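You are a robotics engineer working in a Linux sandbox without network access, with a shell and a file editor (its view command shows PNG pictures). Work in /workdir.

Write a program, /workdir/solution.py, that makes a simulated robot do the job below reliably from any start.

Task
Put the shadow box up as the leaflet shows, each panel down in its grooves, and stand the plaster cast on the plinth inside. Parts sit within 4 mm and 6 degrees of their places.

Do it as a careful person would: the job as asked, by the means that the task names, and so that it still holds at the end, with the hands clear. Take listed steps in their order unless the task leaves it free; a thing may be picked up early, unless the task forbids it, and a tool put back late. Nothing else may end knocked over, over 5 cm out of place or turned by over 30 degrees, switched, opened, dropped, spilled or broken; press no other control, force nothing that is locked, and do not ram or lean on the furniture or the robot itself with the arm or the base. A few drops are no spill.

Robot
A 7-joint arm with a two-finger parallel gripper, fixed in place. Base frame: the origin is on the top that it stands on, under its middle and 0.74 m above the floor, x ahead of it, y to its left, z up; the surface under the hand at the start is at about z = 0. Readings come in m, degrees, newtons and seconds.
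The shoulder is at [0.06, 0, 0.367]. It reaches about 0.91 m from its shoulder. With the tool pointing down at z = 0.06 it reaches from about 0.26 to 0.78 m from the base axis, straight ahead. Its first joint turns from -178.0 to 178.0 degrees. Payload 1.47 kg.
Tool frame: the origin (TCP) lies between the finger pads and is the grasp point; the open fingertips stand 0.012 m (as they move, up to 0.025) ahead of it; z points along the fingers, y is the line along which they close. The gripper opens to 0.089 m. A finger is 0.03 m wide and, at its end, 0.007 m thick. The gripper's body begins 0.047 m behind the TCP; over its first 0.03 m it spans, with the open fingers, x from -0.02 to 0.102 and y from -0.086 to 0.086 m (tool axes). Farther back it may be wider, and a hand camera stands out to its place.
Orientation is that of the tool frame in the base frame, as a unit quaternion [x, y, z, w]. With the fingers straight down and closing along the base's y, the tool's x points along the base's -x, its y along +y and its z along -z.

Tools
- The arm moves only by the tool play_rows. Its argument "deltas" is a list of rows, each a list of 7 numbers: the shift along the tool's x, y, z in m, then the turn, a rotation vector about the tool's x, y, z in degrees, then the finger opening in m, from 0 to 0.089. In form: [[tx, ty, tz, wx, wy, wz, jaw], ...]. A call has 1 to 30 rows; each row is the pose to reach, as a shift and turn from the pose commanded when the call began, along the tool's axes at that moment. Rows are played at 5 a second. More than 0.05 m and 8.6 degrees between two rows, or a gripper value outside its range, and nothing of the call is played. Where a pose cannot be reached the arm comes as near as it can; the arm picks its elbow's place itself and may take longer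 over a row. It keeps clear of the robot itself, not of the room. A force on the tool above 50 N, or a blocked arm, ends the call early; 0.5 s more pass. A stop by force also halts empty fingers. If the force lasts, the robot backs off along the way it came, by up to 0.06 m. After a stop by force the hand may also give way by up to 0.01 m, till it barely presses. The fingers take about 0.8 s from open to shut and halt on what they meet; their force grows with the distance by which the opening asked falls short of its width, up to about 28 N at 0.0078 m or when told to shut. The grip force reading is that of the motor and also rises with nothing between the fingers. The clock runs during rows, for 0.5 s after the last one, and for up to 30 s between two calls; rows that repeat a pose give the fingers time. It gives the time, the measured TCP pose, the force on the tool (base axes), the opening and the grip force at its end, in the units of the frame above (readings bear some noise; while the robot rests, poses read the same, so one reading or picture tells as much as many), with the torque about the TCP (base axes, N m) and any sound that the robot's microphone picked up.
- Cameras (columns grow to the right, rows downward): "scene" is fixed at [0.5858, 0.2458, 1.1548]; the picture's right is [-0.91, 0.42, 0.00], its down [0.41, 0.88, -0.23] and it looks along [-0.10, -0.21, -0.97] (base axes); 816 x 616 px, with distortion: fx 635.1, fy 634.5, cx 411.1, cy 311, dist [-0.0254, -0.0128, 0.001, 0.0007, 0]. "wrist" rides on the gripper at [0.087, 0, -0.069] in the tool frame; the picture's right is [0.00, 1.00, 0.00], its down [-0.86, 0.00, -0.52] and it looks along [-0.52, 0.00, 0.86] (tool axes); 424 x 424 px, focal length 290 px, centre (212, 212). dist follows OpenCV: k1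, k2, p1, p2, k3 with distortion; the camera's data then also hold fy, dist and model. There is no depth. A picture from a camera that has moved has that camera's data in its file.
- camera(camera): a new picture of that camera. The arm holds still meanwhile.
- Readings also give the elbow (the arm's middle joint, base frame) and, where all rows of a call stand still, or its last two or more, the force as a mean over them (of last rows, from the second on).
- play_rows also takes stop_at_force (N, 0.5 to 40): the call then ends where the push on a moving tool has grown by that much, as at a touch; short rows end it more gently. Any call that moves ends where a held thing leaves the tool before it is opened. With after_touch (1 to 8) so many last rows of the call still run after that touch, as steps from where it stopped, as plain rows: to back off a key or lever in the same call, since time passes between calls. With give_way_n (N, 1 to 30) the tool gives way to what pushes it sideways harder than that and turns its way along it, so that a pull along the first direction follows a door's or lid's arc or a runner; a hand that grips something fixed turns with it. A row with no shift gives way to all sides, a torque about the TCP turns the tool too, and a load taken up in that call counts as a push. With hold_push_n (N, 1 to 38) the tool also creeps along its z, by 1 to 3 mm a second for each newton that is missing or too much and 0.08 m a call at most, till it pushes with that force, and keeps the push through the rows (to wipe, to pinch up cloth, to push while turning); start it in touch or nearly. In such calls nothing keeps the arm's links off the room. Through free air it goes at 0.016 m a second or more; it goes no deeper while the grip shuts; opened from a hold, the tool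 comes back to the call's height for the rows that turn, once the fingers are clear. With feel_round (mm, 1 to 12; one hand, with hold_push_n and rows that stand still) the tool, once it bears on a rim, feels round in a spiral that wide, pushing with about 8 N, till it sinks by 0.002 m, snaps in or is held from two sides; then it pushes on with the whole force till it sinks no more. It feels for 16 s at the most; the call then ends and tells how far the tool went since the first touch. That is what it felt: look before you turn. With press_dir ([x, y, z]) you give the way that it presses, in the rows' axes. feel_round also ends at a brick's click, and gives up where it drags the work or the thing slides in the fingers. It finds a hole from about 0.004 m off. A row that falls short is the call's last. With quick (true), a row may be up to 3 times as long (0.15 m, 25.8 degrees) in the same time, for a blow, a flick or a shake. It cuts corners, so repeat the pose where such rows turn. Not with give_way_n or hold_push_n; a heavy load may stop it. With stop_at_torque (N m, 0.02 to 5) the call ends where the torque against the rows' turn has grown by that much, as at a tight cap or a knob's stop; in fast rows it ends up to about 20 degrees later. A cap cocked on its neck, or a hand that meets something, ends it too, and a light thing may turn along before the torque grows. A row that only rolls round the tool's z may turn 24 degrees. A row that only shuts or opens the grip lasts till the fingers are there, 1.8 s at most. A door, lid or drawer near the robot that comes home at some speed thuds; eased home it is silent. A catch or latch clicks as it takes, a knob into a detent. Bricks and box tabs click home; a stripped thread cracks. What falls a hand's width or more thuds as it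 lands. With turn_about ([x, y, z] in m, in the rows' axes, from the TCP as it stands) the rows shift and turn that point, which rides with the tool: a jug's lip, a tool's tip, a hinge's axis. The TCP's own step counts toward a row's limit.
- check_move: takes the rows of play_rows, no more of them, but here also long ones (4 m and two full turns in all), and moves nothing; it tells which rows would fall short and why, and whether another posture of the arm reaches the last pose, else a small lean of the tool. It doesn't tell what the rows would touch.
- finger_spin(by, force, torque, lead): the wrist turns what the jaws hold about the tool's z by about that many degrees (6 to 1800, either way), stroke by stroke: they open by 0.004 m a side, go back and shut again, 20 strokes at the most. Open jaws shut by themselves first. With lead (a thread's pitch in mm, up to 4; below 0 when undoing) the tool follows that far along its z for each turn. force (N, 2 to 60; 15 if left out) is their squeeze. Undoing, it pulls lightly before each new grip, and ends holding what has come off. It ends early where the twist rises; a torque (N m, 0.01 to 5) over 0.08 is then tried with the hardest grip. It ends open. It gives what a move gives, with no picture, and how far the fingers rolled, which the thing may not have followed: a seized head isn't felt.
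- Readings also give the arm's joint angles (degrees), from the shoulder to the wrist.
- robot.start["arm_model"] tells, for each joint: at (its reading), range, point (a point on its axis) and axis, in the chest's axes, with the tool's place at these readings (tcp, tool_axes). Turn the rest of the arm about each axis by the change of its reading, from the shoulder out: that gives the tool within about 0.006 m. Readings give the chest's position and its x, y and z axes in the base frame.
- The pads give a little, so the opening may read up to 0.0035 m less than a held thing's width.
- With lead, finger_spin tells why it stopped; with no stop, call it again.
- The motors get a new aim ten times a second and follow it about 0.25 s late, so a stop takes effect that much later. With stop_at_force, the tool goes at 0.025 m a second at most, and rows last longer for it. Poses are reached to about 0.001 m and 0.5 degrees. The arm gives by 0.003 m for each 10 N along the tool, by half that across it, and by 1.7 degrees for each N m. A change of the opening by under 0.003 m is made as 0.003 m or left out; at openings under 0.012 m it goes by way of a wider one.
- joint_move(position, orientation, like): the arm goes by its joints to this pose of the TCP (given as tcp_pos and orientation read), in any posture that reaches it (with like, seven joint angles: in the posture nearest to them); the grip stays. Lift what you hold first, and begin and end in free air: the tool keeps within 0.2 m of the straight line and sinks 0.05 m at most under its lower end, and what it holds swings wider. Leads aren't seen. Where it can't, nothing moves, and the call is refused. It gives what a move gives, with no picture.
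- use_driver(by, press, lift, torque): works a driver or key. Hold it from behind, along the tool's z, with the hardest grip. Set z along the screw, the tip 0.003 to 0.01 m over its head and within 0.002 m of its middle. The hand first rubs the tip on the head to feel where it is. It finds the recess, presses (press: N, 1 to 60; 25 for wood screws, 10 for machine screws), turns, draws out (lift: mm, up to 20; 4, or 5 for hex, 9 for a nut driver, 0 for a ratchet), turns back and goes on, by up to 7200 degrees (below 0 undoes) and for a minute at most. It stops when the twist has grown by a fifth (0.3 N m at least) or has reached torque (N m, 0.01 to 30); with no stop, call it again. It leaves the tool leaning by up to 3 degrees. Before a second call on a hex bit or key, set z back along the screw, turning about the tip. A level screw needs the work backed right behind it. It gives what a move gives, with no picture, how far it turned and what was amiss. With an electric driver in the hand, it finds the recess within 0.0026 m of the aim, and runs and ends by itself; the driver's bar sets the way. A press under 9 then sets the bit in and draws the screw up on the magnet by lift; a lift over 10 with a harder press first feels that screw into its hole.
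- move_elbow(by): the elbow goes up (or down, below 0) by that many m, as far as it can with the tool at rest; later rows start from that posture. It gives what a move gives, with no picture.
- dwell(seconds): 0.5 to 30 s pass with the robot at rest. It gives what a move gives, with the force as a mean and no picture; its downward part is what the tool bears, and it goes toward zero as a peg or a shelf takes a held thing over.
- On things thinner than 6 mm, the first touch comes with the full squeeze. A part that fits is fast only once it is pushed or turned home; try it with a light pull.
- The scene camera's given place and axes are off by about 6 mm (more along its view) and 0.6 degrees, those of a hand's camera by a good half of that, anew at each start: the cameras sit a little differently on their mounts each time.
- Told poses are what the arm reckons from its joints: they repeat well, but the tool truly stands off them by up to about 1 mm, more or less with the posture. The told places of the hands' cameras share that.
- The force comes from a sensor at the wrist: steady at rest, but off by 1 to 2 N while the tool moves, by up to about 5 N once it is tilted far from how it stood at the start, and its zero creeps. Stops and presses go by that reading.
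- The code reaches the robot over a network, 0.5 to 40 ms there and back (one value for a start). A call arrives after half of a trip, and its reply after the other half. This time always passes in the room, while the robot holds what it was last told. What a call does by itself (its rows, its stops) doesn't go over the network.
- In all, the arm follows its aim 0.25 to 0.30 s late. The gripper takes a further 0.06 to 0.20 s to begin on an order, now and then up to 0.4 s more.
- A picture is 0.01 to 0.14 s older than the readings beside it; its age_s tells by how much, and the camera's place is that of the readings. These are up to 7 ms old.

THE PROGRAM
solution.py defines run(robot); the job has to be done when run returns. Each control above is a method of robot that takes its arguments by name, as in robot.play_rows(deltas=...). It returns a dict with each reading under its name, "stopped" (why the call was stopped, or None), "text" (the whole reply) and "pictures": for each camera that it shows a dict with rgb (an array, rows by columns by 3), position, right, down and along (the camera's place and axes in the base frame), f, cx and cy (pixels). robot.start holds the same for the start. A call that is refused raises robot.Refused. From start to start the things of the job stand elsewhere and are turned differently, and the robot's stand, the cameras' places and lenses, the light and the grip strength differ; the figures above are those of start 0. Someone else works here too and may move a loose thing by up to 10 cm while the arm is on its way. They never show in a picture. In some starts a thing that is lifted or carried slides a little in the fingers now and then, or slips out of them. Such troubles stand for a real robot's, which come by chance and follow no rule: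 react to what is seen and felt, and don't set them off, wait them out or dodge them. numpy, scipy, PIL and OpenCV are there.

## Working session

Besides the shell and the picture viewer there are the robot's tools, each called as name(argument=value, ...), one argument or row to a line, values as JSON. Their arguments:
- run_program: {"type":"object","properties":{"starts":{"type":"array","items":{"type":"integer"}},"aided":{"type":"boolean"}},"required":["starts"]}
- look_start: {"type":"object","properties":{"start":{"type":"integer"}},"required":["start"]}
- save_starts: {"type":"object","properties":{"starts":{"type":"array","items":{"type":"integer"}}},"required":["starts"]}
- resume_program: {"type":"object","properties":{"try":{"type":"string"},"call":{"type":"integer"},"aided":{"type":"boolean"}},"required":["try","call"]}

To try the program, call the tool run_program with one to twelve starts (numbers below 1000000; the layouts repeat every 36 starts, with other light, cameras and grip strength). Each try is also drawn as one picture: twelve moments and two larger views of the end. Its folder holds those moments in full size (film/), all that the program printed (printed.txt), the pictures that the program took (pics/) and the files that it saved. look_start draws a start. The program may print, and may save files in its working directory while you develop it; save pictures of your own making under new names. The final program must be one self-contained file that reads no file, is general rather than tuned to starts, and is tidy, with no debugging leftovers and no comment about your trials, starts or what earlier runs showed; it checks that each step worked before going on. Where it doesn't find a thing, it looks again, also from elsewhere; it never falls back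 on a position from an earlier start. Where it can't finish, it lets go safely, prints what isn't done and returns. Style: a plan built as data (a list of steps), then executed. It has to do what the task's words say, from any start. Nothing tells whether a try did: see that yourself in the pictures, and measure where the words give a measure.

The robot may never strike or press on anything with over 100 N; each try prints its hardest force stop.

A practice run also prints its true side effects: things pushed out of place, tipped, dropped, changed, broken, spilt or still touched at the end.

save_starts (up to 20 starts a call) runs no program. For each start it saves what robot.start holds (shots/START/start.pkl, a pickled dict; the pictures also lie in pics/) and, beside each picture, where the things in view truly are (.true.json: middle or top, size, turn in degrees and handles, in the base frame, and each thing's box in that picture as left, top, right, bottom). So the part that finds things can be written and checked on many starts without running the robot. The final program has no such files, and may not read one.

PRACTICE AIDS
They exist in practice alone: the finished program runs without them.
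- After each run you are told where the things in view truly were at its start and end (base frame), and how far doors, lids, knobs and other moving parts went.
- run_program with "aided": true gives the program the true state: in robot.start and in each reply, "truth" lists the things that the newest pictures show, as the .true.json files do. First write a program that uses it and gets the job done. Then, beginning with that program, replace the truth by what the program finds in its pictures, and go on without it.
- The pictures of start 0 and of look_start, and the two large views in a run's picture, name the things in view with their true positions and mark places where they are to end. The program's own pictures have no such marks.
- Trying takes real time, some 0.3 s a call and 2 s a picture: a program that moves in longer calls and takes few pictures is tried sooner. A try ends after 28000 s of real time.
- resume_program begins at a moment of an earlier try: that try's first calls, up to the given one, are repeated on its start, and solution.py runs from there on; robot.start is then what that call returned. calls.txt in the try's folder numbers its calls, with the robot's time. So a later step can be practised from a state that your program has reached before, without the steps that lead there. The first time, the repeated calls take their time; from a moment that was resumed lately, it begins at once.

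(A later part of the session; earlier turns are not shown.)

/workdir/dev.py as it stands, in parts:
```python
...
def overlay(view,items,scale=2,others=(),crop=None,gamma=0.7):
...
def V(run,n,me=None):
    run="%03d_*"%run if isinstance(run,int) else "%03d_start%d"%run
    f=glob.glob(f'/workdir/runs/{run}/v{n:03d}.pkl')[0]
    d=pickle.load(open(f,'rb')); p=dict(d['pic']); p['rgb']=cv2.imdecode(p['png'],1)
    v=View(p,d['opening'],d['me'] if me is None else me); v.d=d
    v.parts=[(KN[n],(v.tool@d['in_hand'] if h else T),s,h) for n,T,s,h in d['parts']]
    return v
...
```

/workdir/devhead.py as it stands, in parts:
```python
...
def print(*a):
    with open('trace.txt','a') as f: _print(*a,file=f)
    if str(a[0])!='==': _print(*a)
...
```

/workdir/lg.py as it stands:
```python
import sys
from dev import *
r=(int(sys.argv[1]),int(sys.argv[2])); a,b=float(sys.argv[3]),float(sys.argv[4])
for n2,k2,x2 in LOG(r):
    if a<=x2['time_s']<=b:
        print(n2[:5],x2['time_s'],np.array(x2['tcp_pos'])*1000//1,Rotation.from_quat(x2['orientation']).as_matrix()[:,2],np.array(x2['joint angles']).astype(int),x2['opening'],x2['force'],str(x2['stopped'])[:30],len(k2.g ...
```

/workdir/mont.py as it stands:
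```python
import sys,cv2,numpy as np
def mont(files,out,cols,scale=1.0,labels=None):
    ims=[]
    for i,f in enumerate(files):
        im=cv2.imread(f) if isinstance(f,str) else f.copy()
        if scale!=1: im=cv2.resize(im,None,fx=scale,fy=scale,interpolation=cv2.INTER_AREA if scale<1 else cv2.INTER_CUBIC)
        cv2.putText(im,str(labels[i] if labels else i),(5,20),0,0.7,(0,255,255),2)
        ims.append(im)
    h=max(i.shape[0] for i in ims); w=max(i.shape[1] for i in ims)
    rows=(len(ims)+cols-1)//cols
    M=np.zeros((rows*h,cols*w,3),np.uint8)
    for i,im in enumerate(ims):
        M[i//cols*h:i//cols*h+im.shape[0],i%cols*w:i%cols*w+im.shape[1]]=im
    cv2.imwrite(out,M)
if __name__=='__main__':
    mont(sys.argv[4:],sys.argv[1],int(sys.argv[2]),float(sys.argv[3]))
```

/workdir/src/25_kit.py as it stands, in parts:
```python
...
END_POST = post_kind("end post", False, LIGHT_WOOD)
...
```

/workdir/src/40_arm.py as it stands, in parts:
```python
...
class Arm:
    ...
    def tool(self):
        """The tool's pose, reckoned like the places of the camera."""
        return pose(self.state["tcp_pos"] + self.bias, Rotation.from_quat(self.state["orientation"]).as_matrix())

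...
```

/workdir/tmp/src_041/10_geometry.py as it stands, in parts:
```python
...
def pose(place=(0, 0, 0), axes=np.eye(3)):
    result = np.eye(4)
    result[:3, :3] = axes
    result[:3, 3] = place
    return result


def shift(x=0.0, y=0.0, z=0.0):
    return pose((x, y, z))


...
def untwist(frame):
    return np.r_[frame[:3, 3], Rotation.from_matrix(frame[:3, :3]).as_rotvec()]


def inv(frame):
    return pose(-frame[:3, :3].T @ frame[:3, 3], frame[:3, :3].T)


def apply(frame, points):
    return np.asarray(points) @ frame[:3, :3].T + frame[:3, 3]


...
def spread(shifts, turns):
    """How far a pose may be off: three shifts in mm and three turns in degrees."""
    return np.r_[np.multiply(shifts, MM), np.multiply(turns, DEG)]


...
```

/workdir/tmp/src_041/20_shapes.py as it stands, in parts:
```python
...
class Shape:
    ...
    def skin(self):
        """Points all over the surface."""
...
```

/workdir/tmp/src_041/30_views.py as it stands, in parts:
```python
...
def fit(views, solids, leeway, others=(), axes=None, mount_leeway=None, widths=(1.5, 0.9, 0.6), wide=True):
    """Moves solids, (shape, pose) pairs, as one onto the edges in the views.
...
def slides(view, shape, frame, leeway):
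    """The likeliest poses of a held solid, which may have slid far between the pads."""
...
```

run_program(
  starts=[286,262,282,276],
  aided=true,
)

```text
start 286: the program ran to its end; ended at 330 s after 174 calls; force stops 0; side effects: none; picture: runs/046_start286/film.png
truly, at the start (base frame, m): stage floor middle [0.369, 0.082, 0.014], turned 67.0 degrees; corner post middle [0.789, -0.157, 0.099], turned 121.0 degrees; corner post middle [0.678, -0.224, 0.099], turned 121.0 degrees; end post middle [0.733, -0.19, 0.099], turned 121.0 degrees; end post middle [0.622, -0.257, 0.099], turned 121.0 degrees; back panel middle [0.095, 0.373, 0.083], turned -139.0 degrees; side panel middle [0.154, 0.305, 0.083], turned -139.0 degrees; side panel middle [0.214, 0.237, 0.083], turned -139.0 degrees; tie rail middle [0.615, -0.2, 0.011], turned 30.0 degrees; tie rail middle [0.668, -0.122, 0.011], turned -148.0 degrees; roof shade middle [0.586, -0.052, 0.017], turned -149.0 degrees; turning plinth middle [0.349, 0.352, 0.017], turned 117.0 degrees; plaster cast middle [0.077, 0.302, 0.052], turned 36.0 degrees; parts board middle [0.183, 0.333, 0.014], turned 131.0 degrees
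truly, at the end (base frame, m): stage floor middle [0.369, 0.082, 0.014], turned 67.0 degrees; corner post middle [0.346, 0.212, 0.096], turned -24.0 degrees; corner post middle [0.259, 0.01, 0.096], turned 67.0 degrees; end post middle [0.478, 0.155, 0.096], turned -113.0 degrees; end post middle [0.391, -0.047, 0.096], turned -113.0 degrees; back panel middle [0.095, 0.373, 0.083], turned -139.0 degrees; side panel middle [0.154, 0.305, 0.083], turned -139.0 degrees; side panel middle [0.214, 0.237, 0.083], turned -139.0 degrees; tie rail middle [0.615, -0.2, 0.011], turned 30.0 degrees; tie rail middle [0.668, -0.122, 0.011], turned -148.0 degrees; roof shade middle [0.586, -0.052, 0.017], turned -149.0 degrees; turning plinth middle [0.38, 0.077, 0.029], turned 2.0 degrees; plaster cast middle [-0.105, 0.269, 0.023], turned -112.0 degrees; parts board middle [0.183, 0.333, 0.014], turned 131.0 degrees
plaster cast: the cast isn't where it was
plaster cast: the arm was stopped: the arm fell short
plaster cast: the arm was stopped: the arm fell short
plaster cast: the arm was stopped: the arm fell short
plaster cast: the arm was stopped: the arm fell short
plaster cast: the arm was stopped: the arm fell short
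plaster cast: the arm was stopped: the arm fell short
plaster cast: the arm was stopped: the arm fell short
plaster cast: the arm was stopped: the arm fell short
plaster cast: the arm was stopped: the arm fell short
plaster cast: the arm was stopped: the arm fell short
stopped: the plaster cast couldn't be fitted
while letting go: the arm was stopped: the arm fell short
not done: plaster cast
not done: back panel
not done: red panel
not done: white panel
not done: left tie rail
not done: right tie rail
not done: roof shade

start 262: the program ran to its end; ended at 507 s after 288 calls; force stops 0; side effects: none; picture: runs/046_start262/film.png
truly, at the start (base frame, m): stage floor middle [0.331, 0.145, 0.014], turned 28.0 degrees; corner post middle [0.709, -0.044, 0.099], turned 146.0 degrees; corner post middle [0.636, -0.151, 0.099], turned 146.0 degrees; end post middle [0.673, -0.098, 0.099], turned 146.0 degrees; end post middle [0.599, -0.205, 0.099], turned 146.0 degrees; back panel middle [0.04, 0.405, 0.083], turned -135.0 degrees; side panel middle [0.104, 0.341, 0.083], turned -135.0 degrees; side panel middle [0.168, 0.278, 0.083], turned -135.0 degrees; tie rail middle [0.638, -0.027, 0.011], turned -131.0 degrees; tie rail middle [0.555, -0.06, 0.011], turned -124.0 degrees; roof shade middle [0.481, -0.034, 0.017], turned -124.0 degrees; turning plinth middle [0.308, 0.429, 0.015], turned -128.0 degrees; plaster cast middle [0.26, 0.361, 0.052], turned 127.0 degrees; parts board middle [0.556, -0.085, 0.011], turned 146.0 degrees
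truly, at the end (base frame, m): stage floor middle [0.331, 0.145, 0.014], turned 28.0 degrees; corner post middle [0.2, 0.158, 0.096], turned 28.0 degrees; corner post middle [0.395, 0.26, 0.096], turned -64.0 degrees; end post middle [0.267, 0.031, 0.096], turned -152.0 degrees; end post middle [0.462, 0.132, 0.096], turned -152.0 degrees; side panel middle [0.233, 0.095, 0.093], turned 118.0 degrees; side panel middle [0.428, 0.196, 0.093], turned -62.0 degrees; tie rail middle [0.233, 0.095, 0.173], turned -62.0 degrees; tie rail middle [0.428, 0.197, 0.173], turned -63.0 degrees; roof shade middle [0.305, 0.196, 0.181], turned 28.0 degrees; turning plinth middle [0.337, 0.134, 0.029], turned -23.0 degrees; plaster cast middle [0.336, 0.134, 0.08], turned -116.0 degrees; parts board middle [0.131, 0.371, 0.014], turned 135.0 degrees

start 282: the program ran to its end; ended at 750 s after 443 calls; force stops 0; side effects: none; picture: runs/046_start282/film.png
truly, at the start (base frame, m): stage floor middle [0.329, 0.128, 0.014], turned -131.0 degrees; corner post middle [0.72, -0.088, 0.099], turned 132.0 degrees; corner post middle [0.623, -0.175, 0.099], turned 132.0 degrees; end post middle [0.671, -0.132, 0.099], turned 132.0 degrees; end post middle [0.574, -0.218, 0.099], turned 132.0 degrees; back panel middle [0.041, 0.406, 0.083], turned -136.0 degrees; side panel middle [0.104, 0.342, 0.083], turned -136.0 degrees; side panel middle [0.167, 0.277, 0.083], turned -136.0 degrees; tie rail middle [0.526, -0.256, 0.011], turned 145.0 degrees; tie rail middle [0.627, -0.026, 0.011], turned -160.0 degrees; roof shade middle [0.501, -0.023, 0.017], turned -138.0 degrees; turning plinth middle [0.293, 0.417, 0.017], turned -144.0 degrees; plaster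 cast middle [0.175, 0.451, 0.052], turned 131.0 degrees; parts board middle [0.131, 0.371, 0.014], turned 134.0 degrees
truly, at the end (base frame, m): stage floor middle [0.329, 0.129, 0.014], turned -131.0 degrees; corner post middle [0.456, 0.164, 0.096], turned -131.0 degrees; corner post middle [0.31, -0.001, 0.096], turned 136.0 degrees; end post middle [0.347, 0.259, 0.096], turned 49.0 degrees; end post middle [0.202, 0.094, 0.096], turned 49.0 degrees; back panel middle [0.384, 0.082, 0.093], turned -131.0 degrees; side panel middle [0.401, 0.211, 0.093], turned 139.0 degrees; side panel middle [0.256, 0.046, 0.093], turned 139.0 degrees; tie rail middle [0.256, 0.046, 0.173], turned -42.0 degrees; tie rail middle [0.402, 0.211, 0.173], turned 138.0 degrees; roof shade middle [0.37, 0.092, 0.181], turned -131.0 degrees; turning plinth middle [0.319, 0.137, 0.029], turned -141.0 degrees; plaster cast middle [0.319, 0.136, 0.08], turned -177.0 degrees; parts board middle [0.561, -0.09, 0.011], turned 132.0 degrees
front right post: the end post doesn't go into its place
front right post: the end post isn't where it was

start 276: the program ran to its end; ended at 15 s after 11 calls; force stops 0; side effects: none; picture: runs/046_start276/film.png
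truly, at the start (base frame, m): stage floor middle [0.279, -0.132, 0.014], turned 158.0 degrees; corner post middle [0.422, -0.566, 0.099], turned 93.0 degrees; corner post middle [0.292, -0.573, 0.099], turned 93.0 degrees; end post middle [0.357, -0.569, 0.099], turned 93.0 degrees; end post middle [0.227, -0.576, 0.099], turned 93.0 degrees; back panel middle [0.284, 0.248, 0.083], turned -177.0 degrees; side panel middle [0.289, 0.158, 0.083], turned -177.0 degrees; side panel middle [0.294, 0.068, 0.083], turned -177.0 degrees; tie rail middle [0.335, -0.519, 0.011], turned 0.0 degrees; tie rail middle [0.362, -0.438, 0.011], turned -1.0 degrees; roof shade middle [0.292, -0.378, 0.017], turned -177.0 degrees; turning plinth middle [0.427, 0.077, 0.017], turned 11.0 degrees; parts board middle [0.329, 0.162, 0.014], turned 93.0 degrees
truly, at the end (base frame, m): stage floor middle [0.279, -0.132, 0.014], turned 158.0 degrees; corner post middle [0.422, -0.566, 0.099], turned 93.0 degrees; corner post middle [0.292, -0.573, 0.099], turned 93.0 degrees; end post middle [0.357, -0.569, 0.099], turned 93.0 degrees; end post middle [0.227, -0.576, 0.099], turned 93.0 degrees; back panel middle [0.284, 0.248, 0.083], turned -177.0 degrees; side panel middle [0.289, 0.158, 0.083], turned -177.0 degrees; side panel middle [0.294, 0.068, 0.083], turned -177.0 degrees; tie rail middle [0.335, -0.519, 0.011], turned 0.0 degrees; tie rail middle [0.362, -0.438, 0.011], turned -1.0 degrees; roof shade middle [0.292, -0.378, 0.017], turned -177.0 degrees; turning plinth middle [0.427, 0.077, 0.017], turned 11.0 degrees; parts board middle [0.329, 0.162, 0.014], turned 93.0 degrees
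stopped: a move was refused (it found no way there; nothing moved)
not done: back left post
not done: back right post
not done: front left post
not done: front right post
not done: plinth
not done: plaster cast
not done: back panel
not done: red panel
not done: white panel
not done: left tie rail
not done: right tie rail
not done: roof shade
```

```bash
cd /workdir; python lg.py 46 276 0 30 | cut -c1-130;  sed -n '/== plaster/,$p' runs/046_start286/trace.txt | grep -v "review" | cut -c1-130 | head -30; python lg.py 46 286 255 312 | cut -c1-150
```

```text
play_ 0.8 [494.  23. 376.] [ 0.  0. -1.] [  97  -49  -68  114  -44   89 -140] 0.0888 [-0.2, 0.0, 0.2] None 1
joint 4.5 [407. 190. 540.] [ 0.52  0.24 -0.82] [ 30 -40   0 131  -3  54   6] 0.0888 [-0.5, 0.3, -0.3] None 0
joint 6.1 [450.   0. 539.] [ 0.58  0.   -0.82] [  0 -41   0 131   0  54   0] 0.0888 [-0.4, 0.2, -0.2] None 0
joint 7.7 [ 408. -190.  540.] [ 0.52 -0.24 -0.82] [-31 -40   0 130   4  55  -6] 0.0888 [-0.1, 0.5, -0.5] None 0
joint 13.8 [ 273. -128.  269.] [ 0.  0. -1.] [ -28  -43   -2  162   -1   61 -134] 0.0888 [0.0, 0.0, -0.3] None 0
play_ 14.7 [ 274. -128.  310.] [ 0.  0. -1.] [ -27  -46   -2  157   -1   68 -133] 0.0888 [0.1, 0.1, 0.2] None 1
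== plaster cast
  t258 v32 choose: inf None None None
  t258 v32 drag: [ 77.72 310.87 124.55 90. 155.88 0. ] [-35.   -60.62   0.  ]
  t269 v33 still: share 0.92 sup 67 [ 2.07 -5.47 -0.06 0.08 0.03 -0.02]
  t269 v33 pick: share 0.95 sup 67 [ 2.28 -6.06 -1.23 0.28 0.09 -0.7 ]
  t281 v34 pick: share 0.16 sup 101 [-4.3 -1.13 -0.25 -6.04 1.62 0.93]
plaster cast: the cast isn't where it was
== plaster cast
  t287 v37 find: cast 1.0980 [-103.2 221.1 17.23 94.5 -3.42 6.53]
  t287 v37    fit: share 0.58 sup 96 [-102.87 224.45 19.22 94.28 -2.98 6.89]
== plaster cast
  t287 v37 choose: 14.6531 [ -5. 0. -45. 127.28 0. 127.28] 0.0610 False
  t287 v37 REFUSED: [-104.74 264.1 269.89 -128.08 122.18 4.75]
plaster cast: the arm was stopped: the arm fell short
== plaster cast
  t307 v37 choose: 14.7947 [ -5. 0. -45. 0. 90. 0.] 0.0610 False
  t307 v37 REFUSED: [-104.74 264.1 269.89 -122.08 -127.98 -4.53]
plaster cast: the arm was stopped: the arm fell short
== plaster cast
  t310 v37 choose: 18.6531 [ -5. 0. -45. 127.28 0. 127.28] 0.0610 False
  t310 v37 REFUSED: [-104.74 264.1 269.89 -128.08 122.18 4.75]
plaster cast: the arm was stopped: the arm fell short
== plaster cast
  t314 v37 choose: 18.7947 [ -5. 0. -45. 0. 90. 0.] 0.0610 False
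  t314 v37 REFUSED: [-104.74 264.1 269.89 -122.08 -127.98 -4.53]
plaster cast: the arm was stopped: the arm fell short
== plaster cast
  t317 v37 choose: 22.6531 [ -5. 0. -45. 127.28 0. 127.28] 0.0610 False
  t317 v37 REFUSED: [-104.74 264.1 269.89 -128.08 122.18 4.75]
plaster cast: the arm was stopped: the arm fell short
play_ 255.9 [380.  77.  41.] [-0.01 -0.   -1.  ] [ 28  20  -8 153  27   6 107] 0.0742 [-0.3, 0.5, 0.5] None 2
play_ 257.5 [380.  77. 132.] [-0. -0. -1.] [ 42  -1 -29 157  -2  24 129] 0.0742 [-0.1, 0.4, 0.5] None 5
play_ 264.2 [380.  78. 270.] [-0. -0. -1.] [ 38 -25 -24 149 -12  55 138] 0.0 [-0.3, 0.4, 0.4] None 4
joint 268.4 [ 77. 309. 270.] [ 0. -0. -1.] [ 85 -27   1 152   0  55 -34] 0.0 [-0.1, 0.4, 0.6] None 0
play_ 269.3 [ 77. 309. 224.] [ 0.   -0.01 -1.  ] [ 84 -22   2 157   1  45 -34] 0.0 [-0.2, 0.4, 0.3] None 2
play_ 270.3 [ 80. 304. 199.] [-0. -0. -1.] [ 84 -19   2 159   1  39 -34] 0.0 [-0.2, 0.5, 0.6] None 1
play_ 273.7 [ 80. 304. 134.] [-0. -0. -1.] [ 83  -6   2 162   0  23 -34] 0.0 [-0.3, 0.6, 0.6] None 14
play_ 275.5 [ 80. 304. 121.] [ 0. -0. -1.] [ 83  -2   3 162   0  20 -34] 0.0 [-0.2, 0.3, 1.1] stopped in row 7: the force on 7
play_ 279.1 [ 45. 243. 118.] [ 0. -0. -1.] [ 87 -13   7 174   5  19 -29] 0.0 [-0.2, 0.6, 0.5] None 15
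play_ 279.9 [ 45. 242. 128.] [ 0. -0. -1.] [ 88 -16   7 174   5  22 -29] 0.0 [-0.3, 0.5, 0.4] None 1
play_ 281.1 [ 45. 243. 229.] [ 0.  0. -1.] [ 87 -40   6 168   5  52 -30] 0.0 [-0.2, 0.5, 0.6] None 3
play_ 282.2 [ 45. 242. 270.] [ 0.  0. -1.] [ 87 -45   5 163   4  62 -30] 0.0864 [-0.3, 0.4, 0.5] None 2
joint 284.0 [-22. 439. 460.] [-0.03  0.57 -0.82] [100 -31   1 137  -6  39  13] 0.0889 [0.1, 0.6, 0.5] None 0
joint 285.3 [130. 418. 460.] [ 0.17  0.55 -0.82] [ 81 -35   0 141  -7  40  13] 0.0889 [0.2, 0.7, 0.6] None 0
joint 287.4 [265. 349. 459.] [ 0.35  0.46 -0.82] [ 62 -40   0 143  -8  41  13] 0.0889 [0.2, 0.8, 0.8] None 0
play_ 305.3 [ 10. 289. 329.] [-0.13 -0.06 -0.99] [124 -37 -25 146  -7  70 -97] 0.0806 [-0.2, 0.7, 0.3] None 23
play_ 306.6 [-29. 280. 309.] [-0.05 -0.05 -1.  ] [ 131  -35  -23  149  -10   66 -110] 0.0806 [-0.1, 0.6, 0.6] None 10
play_ 310.0 [-62. 272. 291.] [-0.07  0.01 -1.  ] [121 -34  -8 154  -2  57 -53] 0.0806 [-0.1, 0.6, 0.4] None 21
```

```bash
cd /workdir; sed -n '/== front right/,/== plinth/p' runs/046_start282/trace.txt | grep -v "review\|held\|still" | cut -c1-130 | head -90
```

```text
== front right post
  t181 v26 choose: 3.8688 [ 0. 0. -20. -110.4 -110.4 -29.58] 0.0400 True
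  t188 v27 pick: share 0.88 sup 48 [ 0.72 -0.17 -1.45 -0.14 -0.1 0.9 ]
  t191 v28 pick: share 0.85 sup 98 [ 0.04 -0.05 0.32 -0.06 0.24 -0.07]
  t196 v28 grip: 0.0240 [0.3, 0.6, -0.1]
  t197 v28 lift: 0.0240 0.2000
  t197 v28 JOINTS:
  t208 v29 TRUTH: end post [-14.77  -0.53  26.69] 0
  t208 v29 slid: share 0.40 sup 82 [-2.28 0.73 -0.26 0.04 2.27 -0.16] 0 0 [-5, -8, -8, -10, 1, -6, -3]
  t208 v29 built: share 0.74 sup 91 [-0.28 0.27 -0. -0. -0. 0.12]
  t211 v29 down: [ 0.97 -0.32 42.15] [-0.7, 0.7, 1.1] True
  t213 v30 TRUTH: end post [-12.24  -2.16  24.98] 1
  t213 v30 slid: share 0.45 sup 68 [-2.05 -0.12 3.14 0.05 1.26 0.17] 3 3 [3, -8, -5, -4, -11, -5, 0]
  t213 v30 built: share 0.81 sup 107 [-0.3 -0.01 -0.01 -0. -0. 0.08]
  t217 v30 down: [-0.75 -0.16 37.87] [-1.3, 0.9, 1.8] True
  t219 v31 TRUTH: end post [-10.78  -1.83  22.35] 2
  t219 v31 slid: share 0.48 sup 68 [-0.99 -0.07 1.17 -0.01 0.14 0.1 ] 6 6 [6, -5, -5, -7, -13, -9, 6]
  t219 v31 built: share 0.77 sup 129 [-0.41 -0.1 -0.02 -0.01 -0.01 0.11]
  t223 v31 down: [ 0.21 -0.36 36.62] [-0.8, 1.0, 1.1] True
  t224 v32 TRUTH: end post [-10.3   -1.52  20.67] 2
  t224 v32 slid: share 0.48 sup 80 [-0.98 0.25 2.63 0.28 0.04 -0. ] 6 4 [6, -5, 1, 8, -1, 1, -5]
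  t224 v32 REPLAN: [ 0.88 -3.39 -9.26 3.42 0.36 0.07]
  t228 v33 TRUTH: end post [-9.26 -1.56 17.88] 2
  t228 v33 slid: share 0.46 sup 84 [-0.73 0.43 1.15 0.39 -0.02 0.23] 5 5 [5, -4, -6, -10, -4, -8, -8]
  t228 v33 built: share 0.82 sup 151 [-0.14 -0.04 -0.01 -0. -0. 0.03]
  t232 v33 down: [-0.34 -0.53 32.29] [-1.4, 0.6, 1.2] True
  t233 v34 TRUTH: end post [-7.51 -1.97 16.21] 2
  t233 v34 slid: share 0.49 sup 69 [-0.33 -0.46 0.48 -0.33 0.27 -0.17] 6 5 [6, -4, -8, -6, -10, -11, -11]
  t233 v34 built: share 0.80 sup 172 [-0.3 -0.01 -0.02 -0.01 -0.01 0.08]
  t238 v34 down: [ 0.74 -0.1  31.4 ] [-1.3, 0.6, 1.5] True
  t239 v35 TRUTH: end post [-6.75 -2.24 15.7 ] 1
  t239 v35 slid: share 0.48 sup 101 [ 16.83 -1.95 -25.34 -1.03 4.85 -1.98] 8 4 [4, -3, 4, 8, 3, -5, 4]
  t239 v35 REPLAN: [-2.32 2.72 27.97 5.09 -1.73 1.33]
  t242 v36 TRUTH: end post [-26.38  -1.93  37.92] 5
  t242 v36 slid: share 0.50 sup 97 [-3.55 1.58 1.33 0.14 -0.59 0.14] 9 9 [9, -6, -13, -5, -8, -7, -10]
  t242 v36 built: share 0.84 sup 53 [-0.61 -0.8 -0. -0. -0. 0.27]
  t246 v36 down: [ 1.   -1.29 40.83] [-0.8, 0.3, -0.3] True
  t248 v37 TRUTH: end post [-15.99  -2.65  19.9 ] 7
  t248 v37 slid: share 0.51 sup 104 [-0.21 -0.48 17.76 0.04 3.39 0.37] 11 5 [7, -6, -4, 11, -9, -2, -6]
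  t248 v37 REPLAN: [ 0.95 1.72 -19.2 2.8 0.29 -0.47]
  t248 v37 JOINTS:
  t254 v38 TRUTH: end post [-17.61  -2.51   1.26] 10
  t254 v38 slid: share 0.53 sup 92 [-2.95 0.02 1.27 0.25 -2.51 0.33] 12 3 [12, 0, -5, 1, -3, -7, -9]
  t254 v38 built: share 0.78 sup 162 [-0.56 -0.02 -0.02 -0.01 -0.01 -0. ]
  t259 v38 down: [ 0.6   0.32 18.83] [-0.8, 0.3, 1.2] True
  t261 v39 TRUTH: end post [-11.06  -1.69  -4.29] 7
  t261 v39 slid: share 0.50 sup 99 [ 3.04 -0.27 -4.89 0.08 1.59 0.16] 10 -5 [10, -2, -4, 5, -7, -11, -10]
  t261 v39 built: share 0.82 sup 151 [-0.69 0.05 -0.02 -0.01 -0.01 -0.08]
  t267 v39 down: [-0.27 -0.64 19.4 ] [-1.0, 0.7, 1.1] True
  t269 v40 TRUTH: end post [-13.6   -1.22  -4.76] 9
  t269 v40 slid: share 0.48 sup 74 [-0.71 0.42 -3.62 -0.38 -2.46 -0.09] 6 3 [6, -8, 3, 2, -6, -6, -2]
  t269 v40 built: share 0.78 sup 177 [-0.52 0.08 -0.02 -0.01 -0.01 0.03]
  t274 v40 down: [ 0.66 -0.26 17.94] [-0.8, 0.7, 1.1] True
front right post: the end post doesn't go into its place
== front right post
  t290 v40 set down: [-5.59  0.54 15.35]
== front right post
  t293 v40 choose: 3.9185 [ 0. 0. -20. -0. -158. -0.] 0.0400 True
  t293 v40 unwind: [-148.   -56.6  108.5   82.5   31.6   81.6  102.3] [-15.17   5.35  -4.22 126.95 -21.56  29.67  46.66]
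  t309 v41 pick: share 0.34 sup 56 [-10.33 1. 0.18 0.97 -1.34 85.16]
front right post: the end post isn't where it was
== front right post
  t316 v44 find: end post 1.6551 [ 602.44 -198.91 44.07 38.42 90.15 96.42]
  t316 v44    fit: share 0.91 sup 233 [ 482.62 -290.8 26.98 -54.81 -96.77 95.96]
== front right post
  t316 v44 choose: 13.5152 [ -0. -15. -50. -69.28 69.28 69.28] 0.0400 False
  t329 v45 pick: share 0.89 sup 488 [ 0.95 -0.57 0.43 0.29 0.1 -3.35]
  t332 v46 pick: share 0.81 sup 750 [-0.05 -0.44 0.28 0.38 -0.02 -1.11]
  t338 v46 grip: 0.0240 [0.1, -0.1, 0.5]
  t339 v46 lift: 0.0240 0.2000
  t339 v46 berth: 3.9394 [ 461.02 -156.75 17.9 -58.63 -83.74 83.74] 28
  t346 v46 set down: [-0.35  0.95 -0.23]
== front right post
  t349 v46 choose: 12.0013 [ -0. -15. -80. -69.28 -69.28 -69.28] 0.0400 False
  t356 v47 pick: share 0.94 sup 271 [ 0.81 -1.42 -0.12 0.79 0.11 0.24]
  t358 v48 pick: share 0.91 sup 550 [ 0.11 -0.12 -0.07 -0.02 -0.01 -0.18]
  t364 v48 grip: 0.0240 [0.2, -0.2, 1.0]
  t366 v48 lift: 0.0240 0.9000
  t366 v48 berth: 2.6284 [613.33 -78.65 17.9 -83.72 39.04 -39.04] 36
  t378 v48 set down: [-1.42  0.05  0.46]
== front right post
  t381 v48 choose: 10.4281 [ -0. -17.32 -20. -90.73 -90.73 -52.38] 0.0400 True
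  t387 v49 pick: share 0.87 sup 182 [ 0.26 0.41 0.01 -0.22 0.08 -0.25]
  t389 v50 pick: share 0.82 sup 331 [-0.02 0.21 -0.21 -0.2 -0. 0.2 ]
  t394 v50 grip: 0.0240 [0.8, 0.0, 1.0]
  t395 v50 lift: 0.0240 0.8000
  t395 v50 JOINTS:
  t406 v51 TRUTH: end post [-0.08  0.69  1.12] 0
  t406 v51 slid: share 0.83 sup 100 [-0.89 1.01 0.09 0.28 0.06 0.04] 44 44 [44, 43, 44, 42, 31, 18, -8]
  t406 v51 built: share 0.88 sup 119 [-0.33 -0.53 0. 0. -0. 0.03]
```

View /workdir/runs/046_start286/film.png

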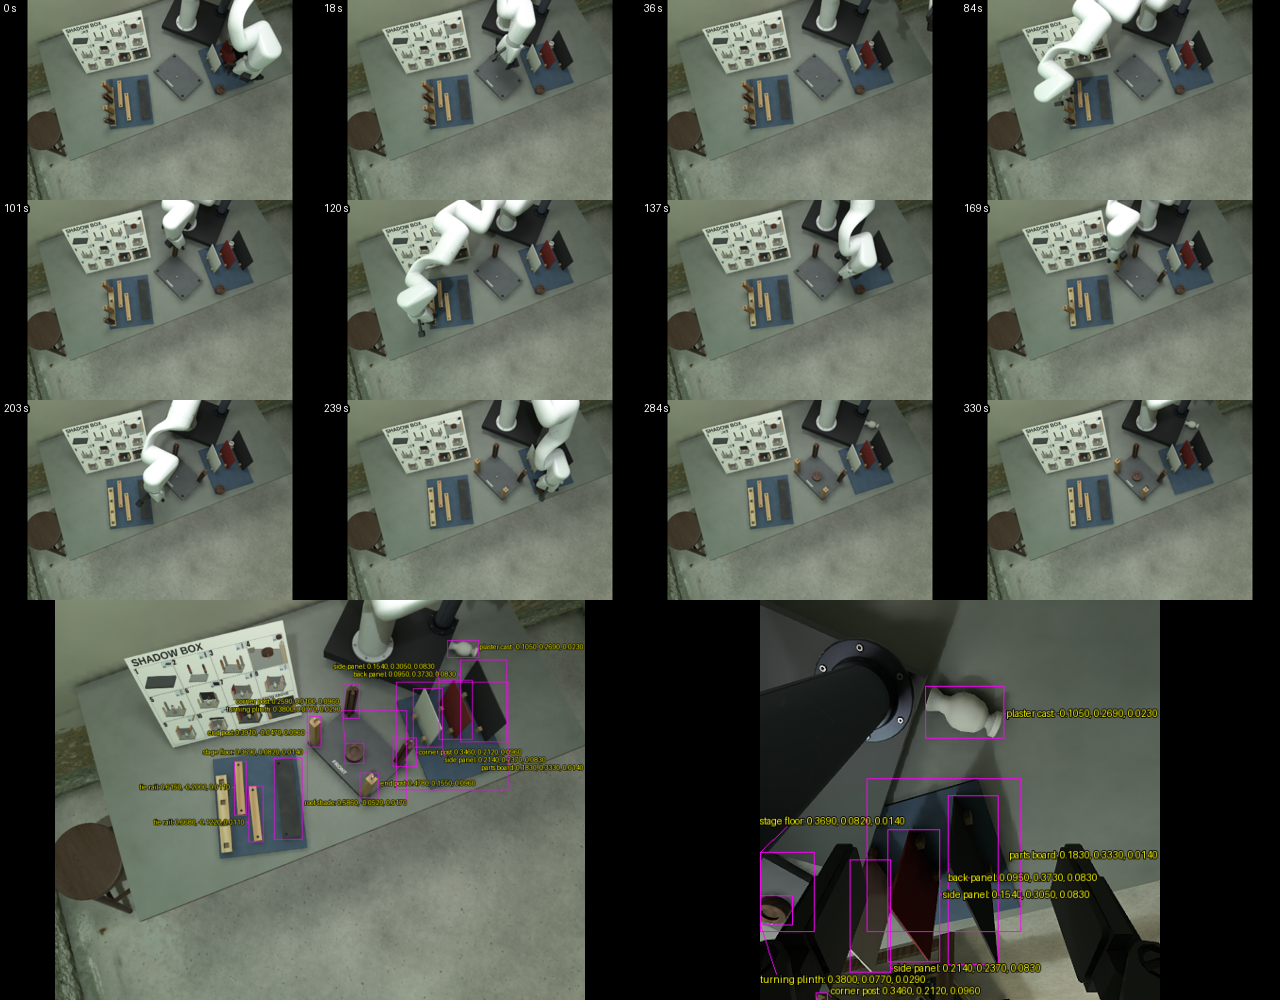

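```bash
cd /workdir; export OMP_NUM_THREADS=1; python - <<'EOF'
from dev import *
ims=[]
for n in (29,30,33):
    v=V((46,282),n); ih=v.d['in_hand']; P=v.tool@ih; k=END_POST
    c=apply(P,(k.skin.max(0)+k.skin.min(0))/2); t=min(v.d['truth'],key=lambda t:np.linalg.norm(c-t['centre']))
    T=pose(np.array(t['centre'])-c)@P
    r=fit([v],[(k.shape,T)],spread((2,0.7,3),(0.5,1.5,0.5)),axes=v.tool); print(r.share,r.sought,r.score,untwist(inv(v.tool)@r.pose@inv(ih))/U)
    if n==29:
        for s in slides(v,k.shape,shift(z=-0.014)@P,spread((26,0.6,26),(0.4,4,0.5))): print('  ',untwist(inv(v.tool)@s@inv(ih))/U)
    ims.append(overlay(v,[(k.shape,r.pose)],scale=1.3))
cv2.imwrite('tmp/m.png',np.hstack(ims))
EOF
```

```text
0.8375514925936495 65.42655122655121 28.62748514443235 [-16.2    0.95  26.86   0.06   0.15   0.17]
   [13.81  1.1  -4.22  0.25  0.81  0.85]
   [13.14  0.82 -3.43  0.4   1.12  0.68]
   [11.78  1.3   7.3  -0.81 17.13  0.47]
   [19.89  1.44 24.88  0.21  6.43 -0.25]
   [20.21  1.46 24.66  0.26  6.57 -0.38]
   [17.51  0.48 -8.59  0.03  0.74 -0.39]
0.8473767239886796 63.422294372294374 28.373658284122726 [-13.4    0.18  26.53   0.37  -0.64   0.3 ]
0.835226088543831 64.11428571428571 27.90420979121019 [-8.94  0.14 19.46  0.18 -1.63  0.14]
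```

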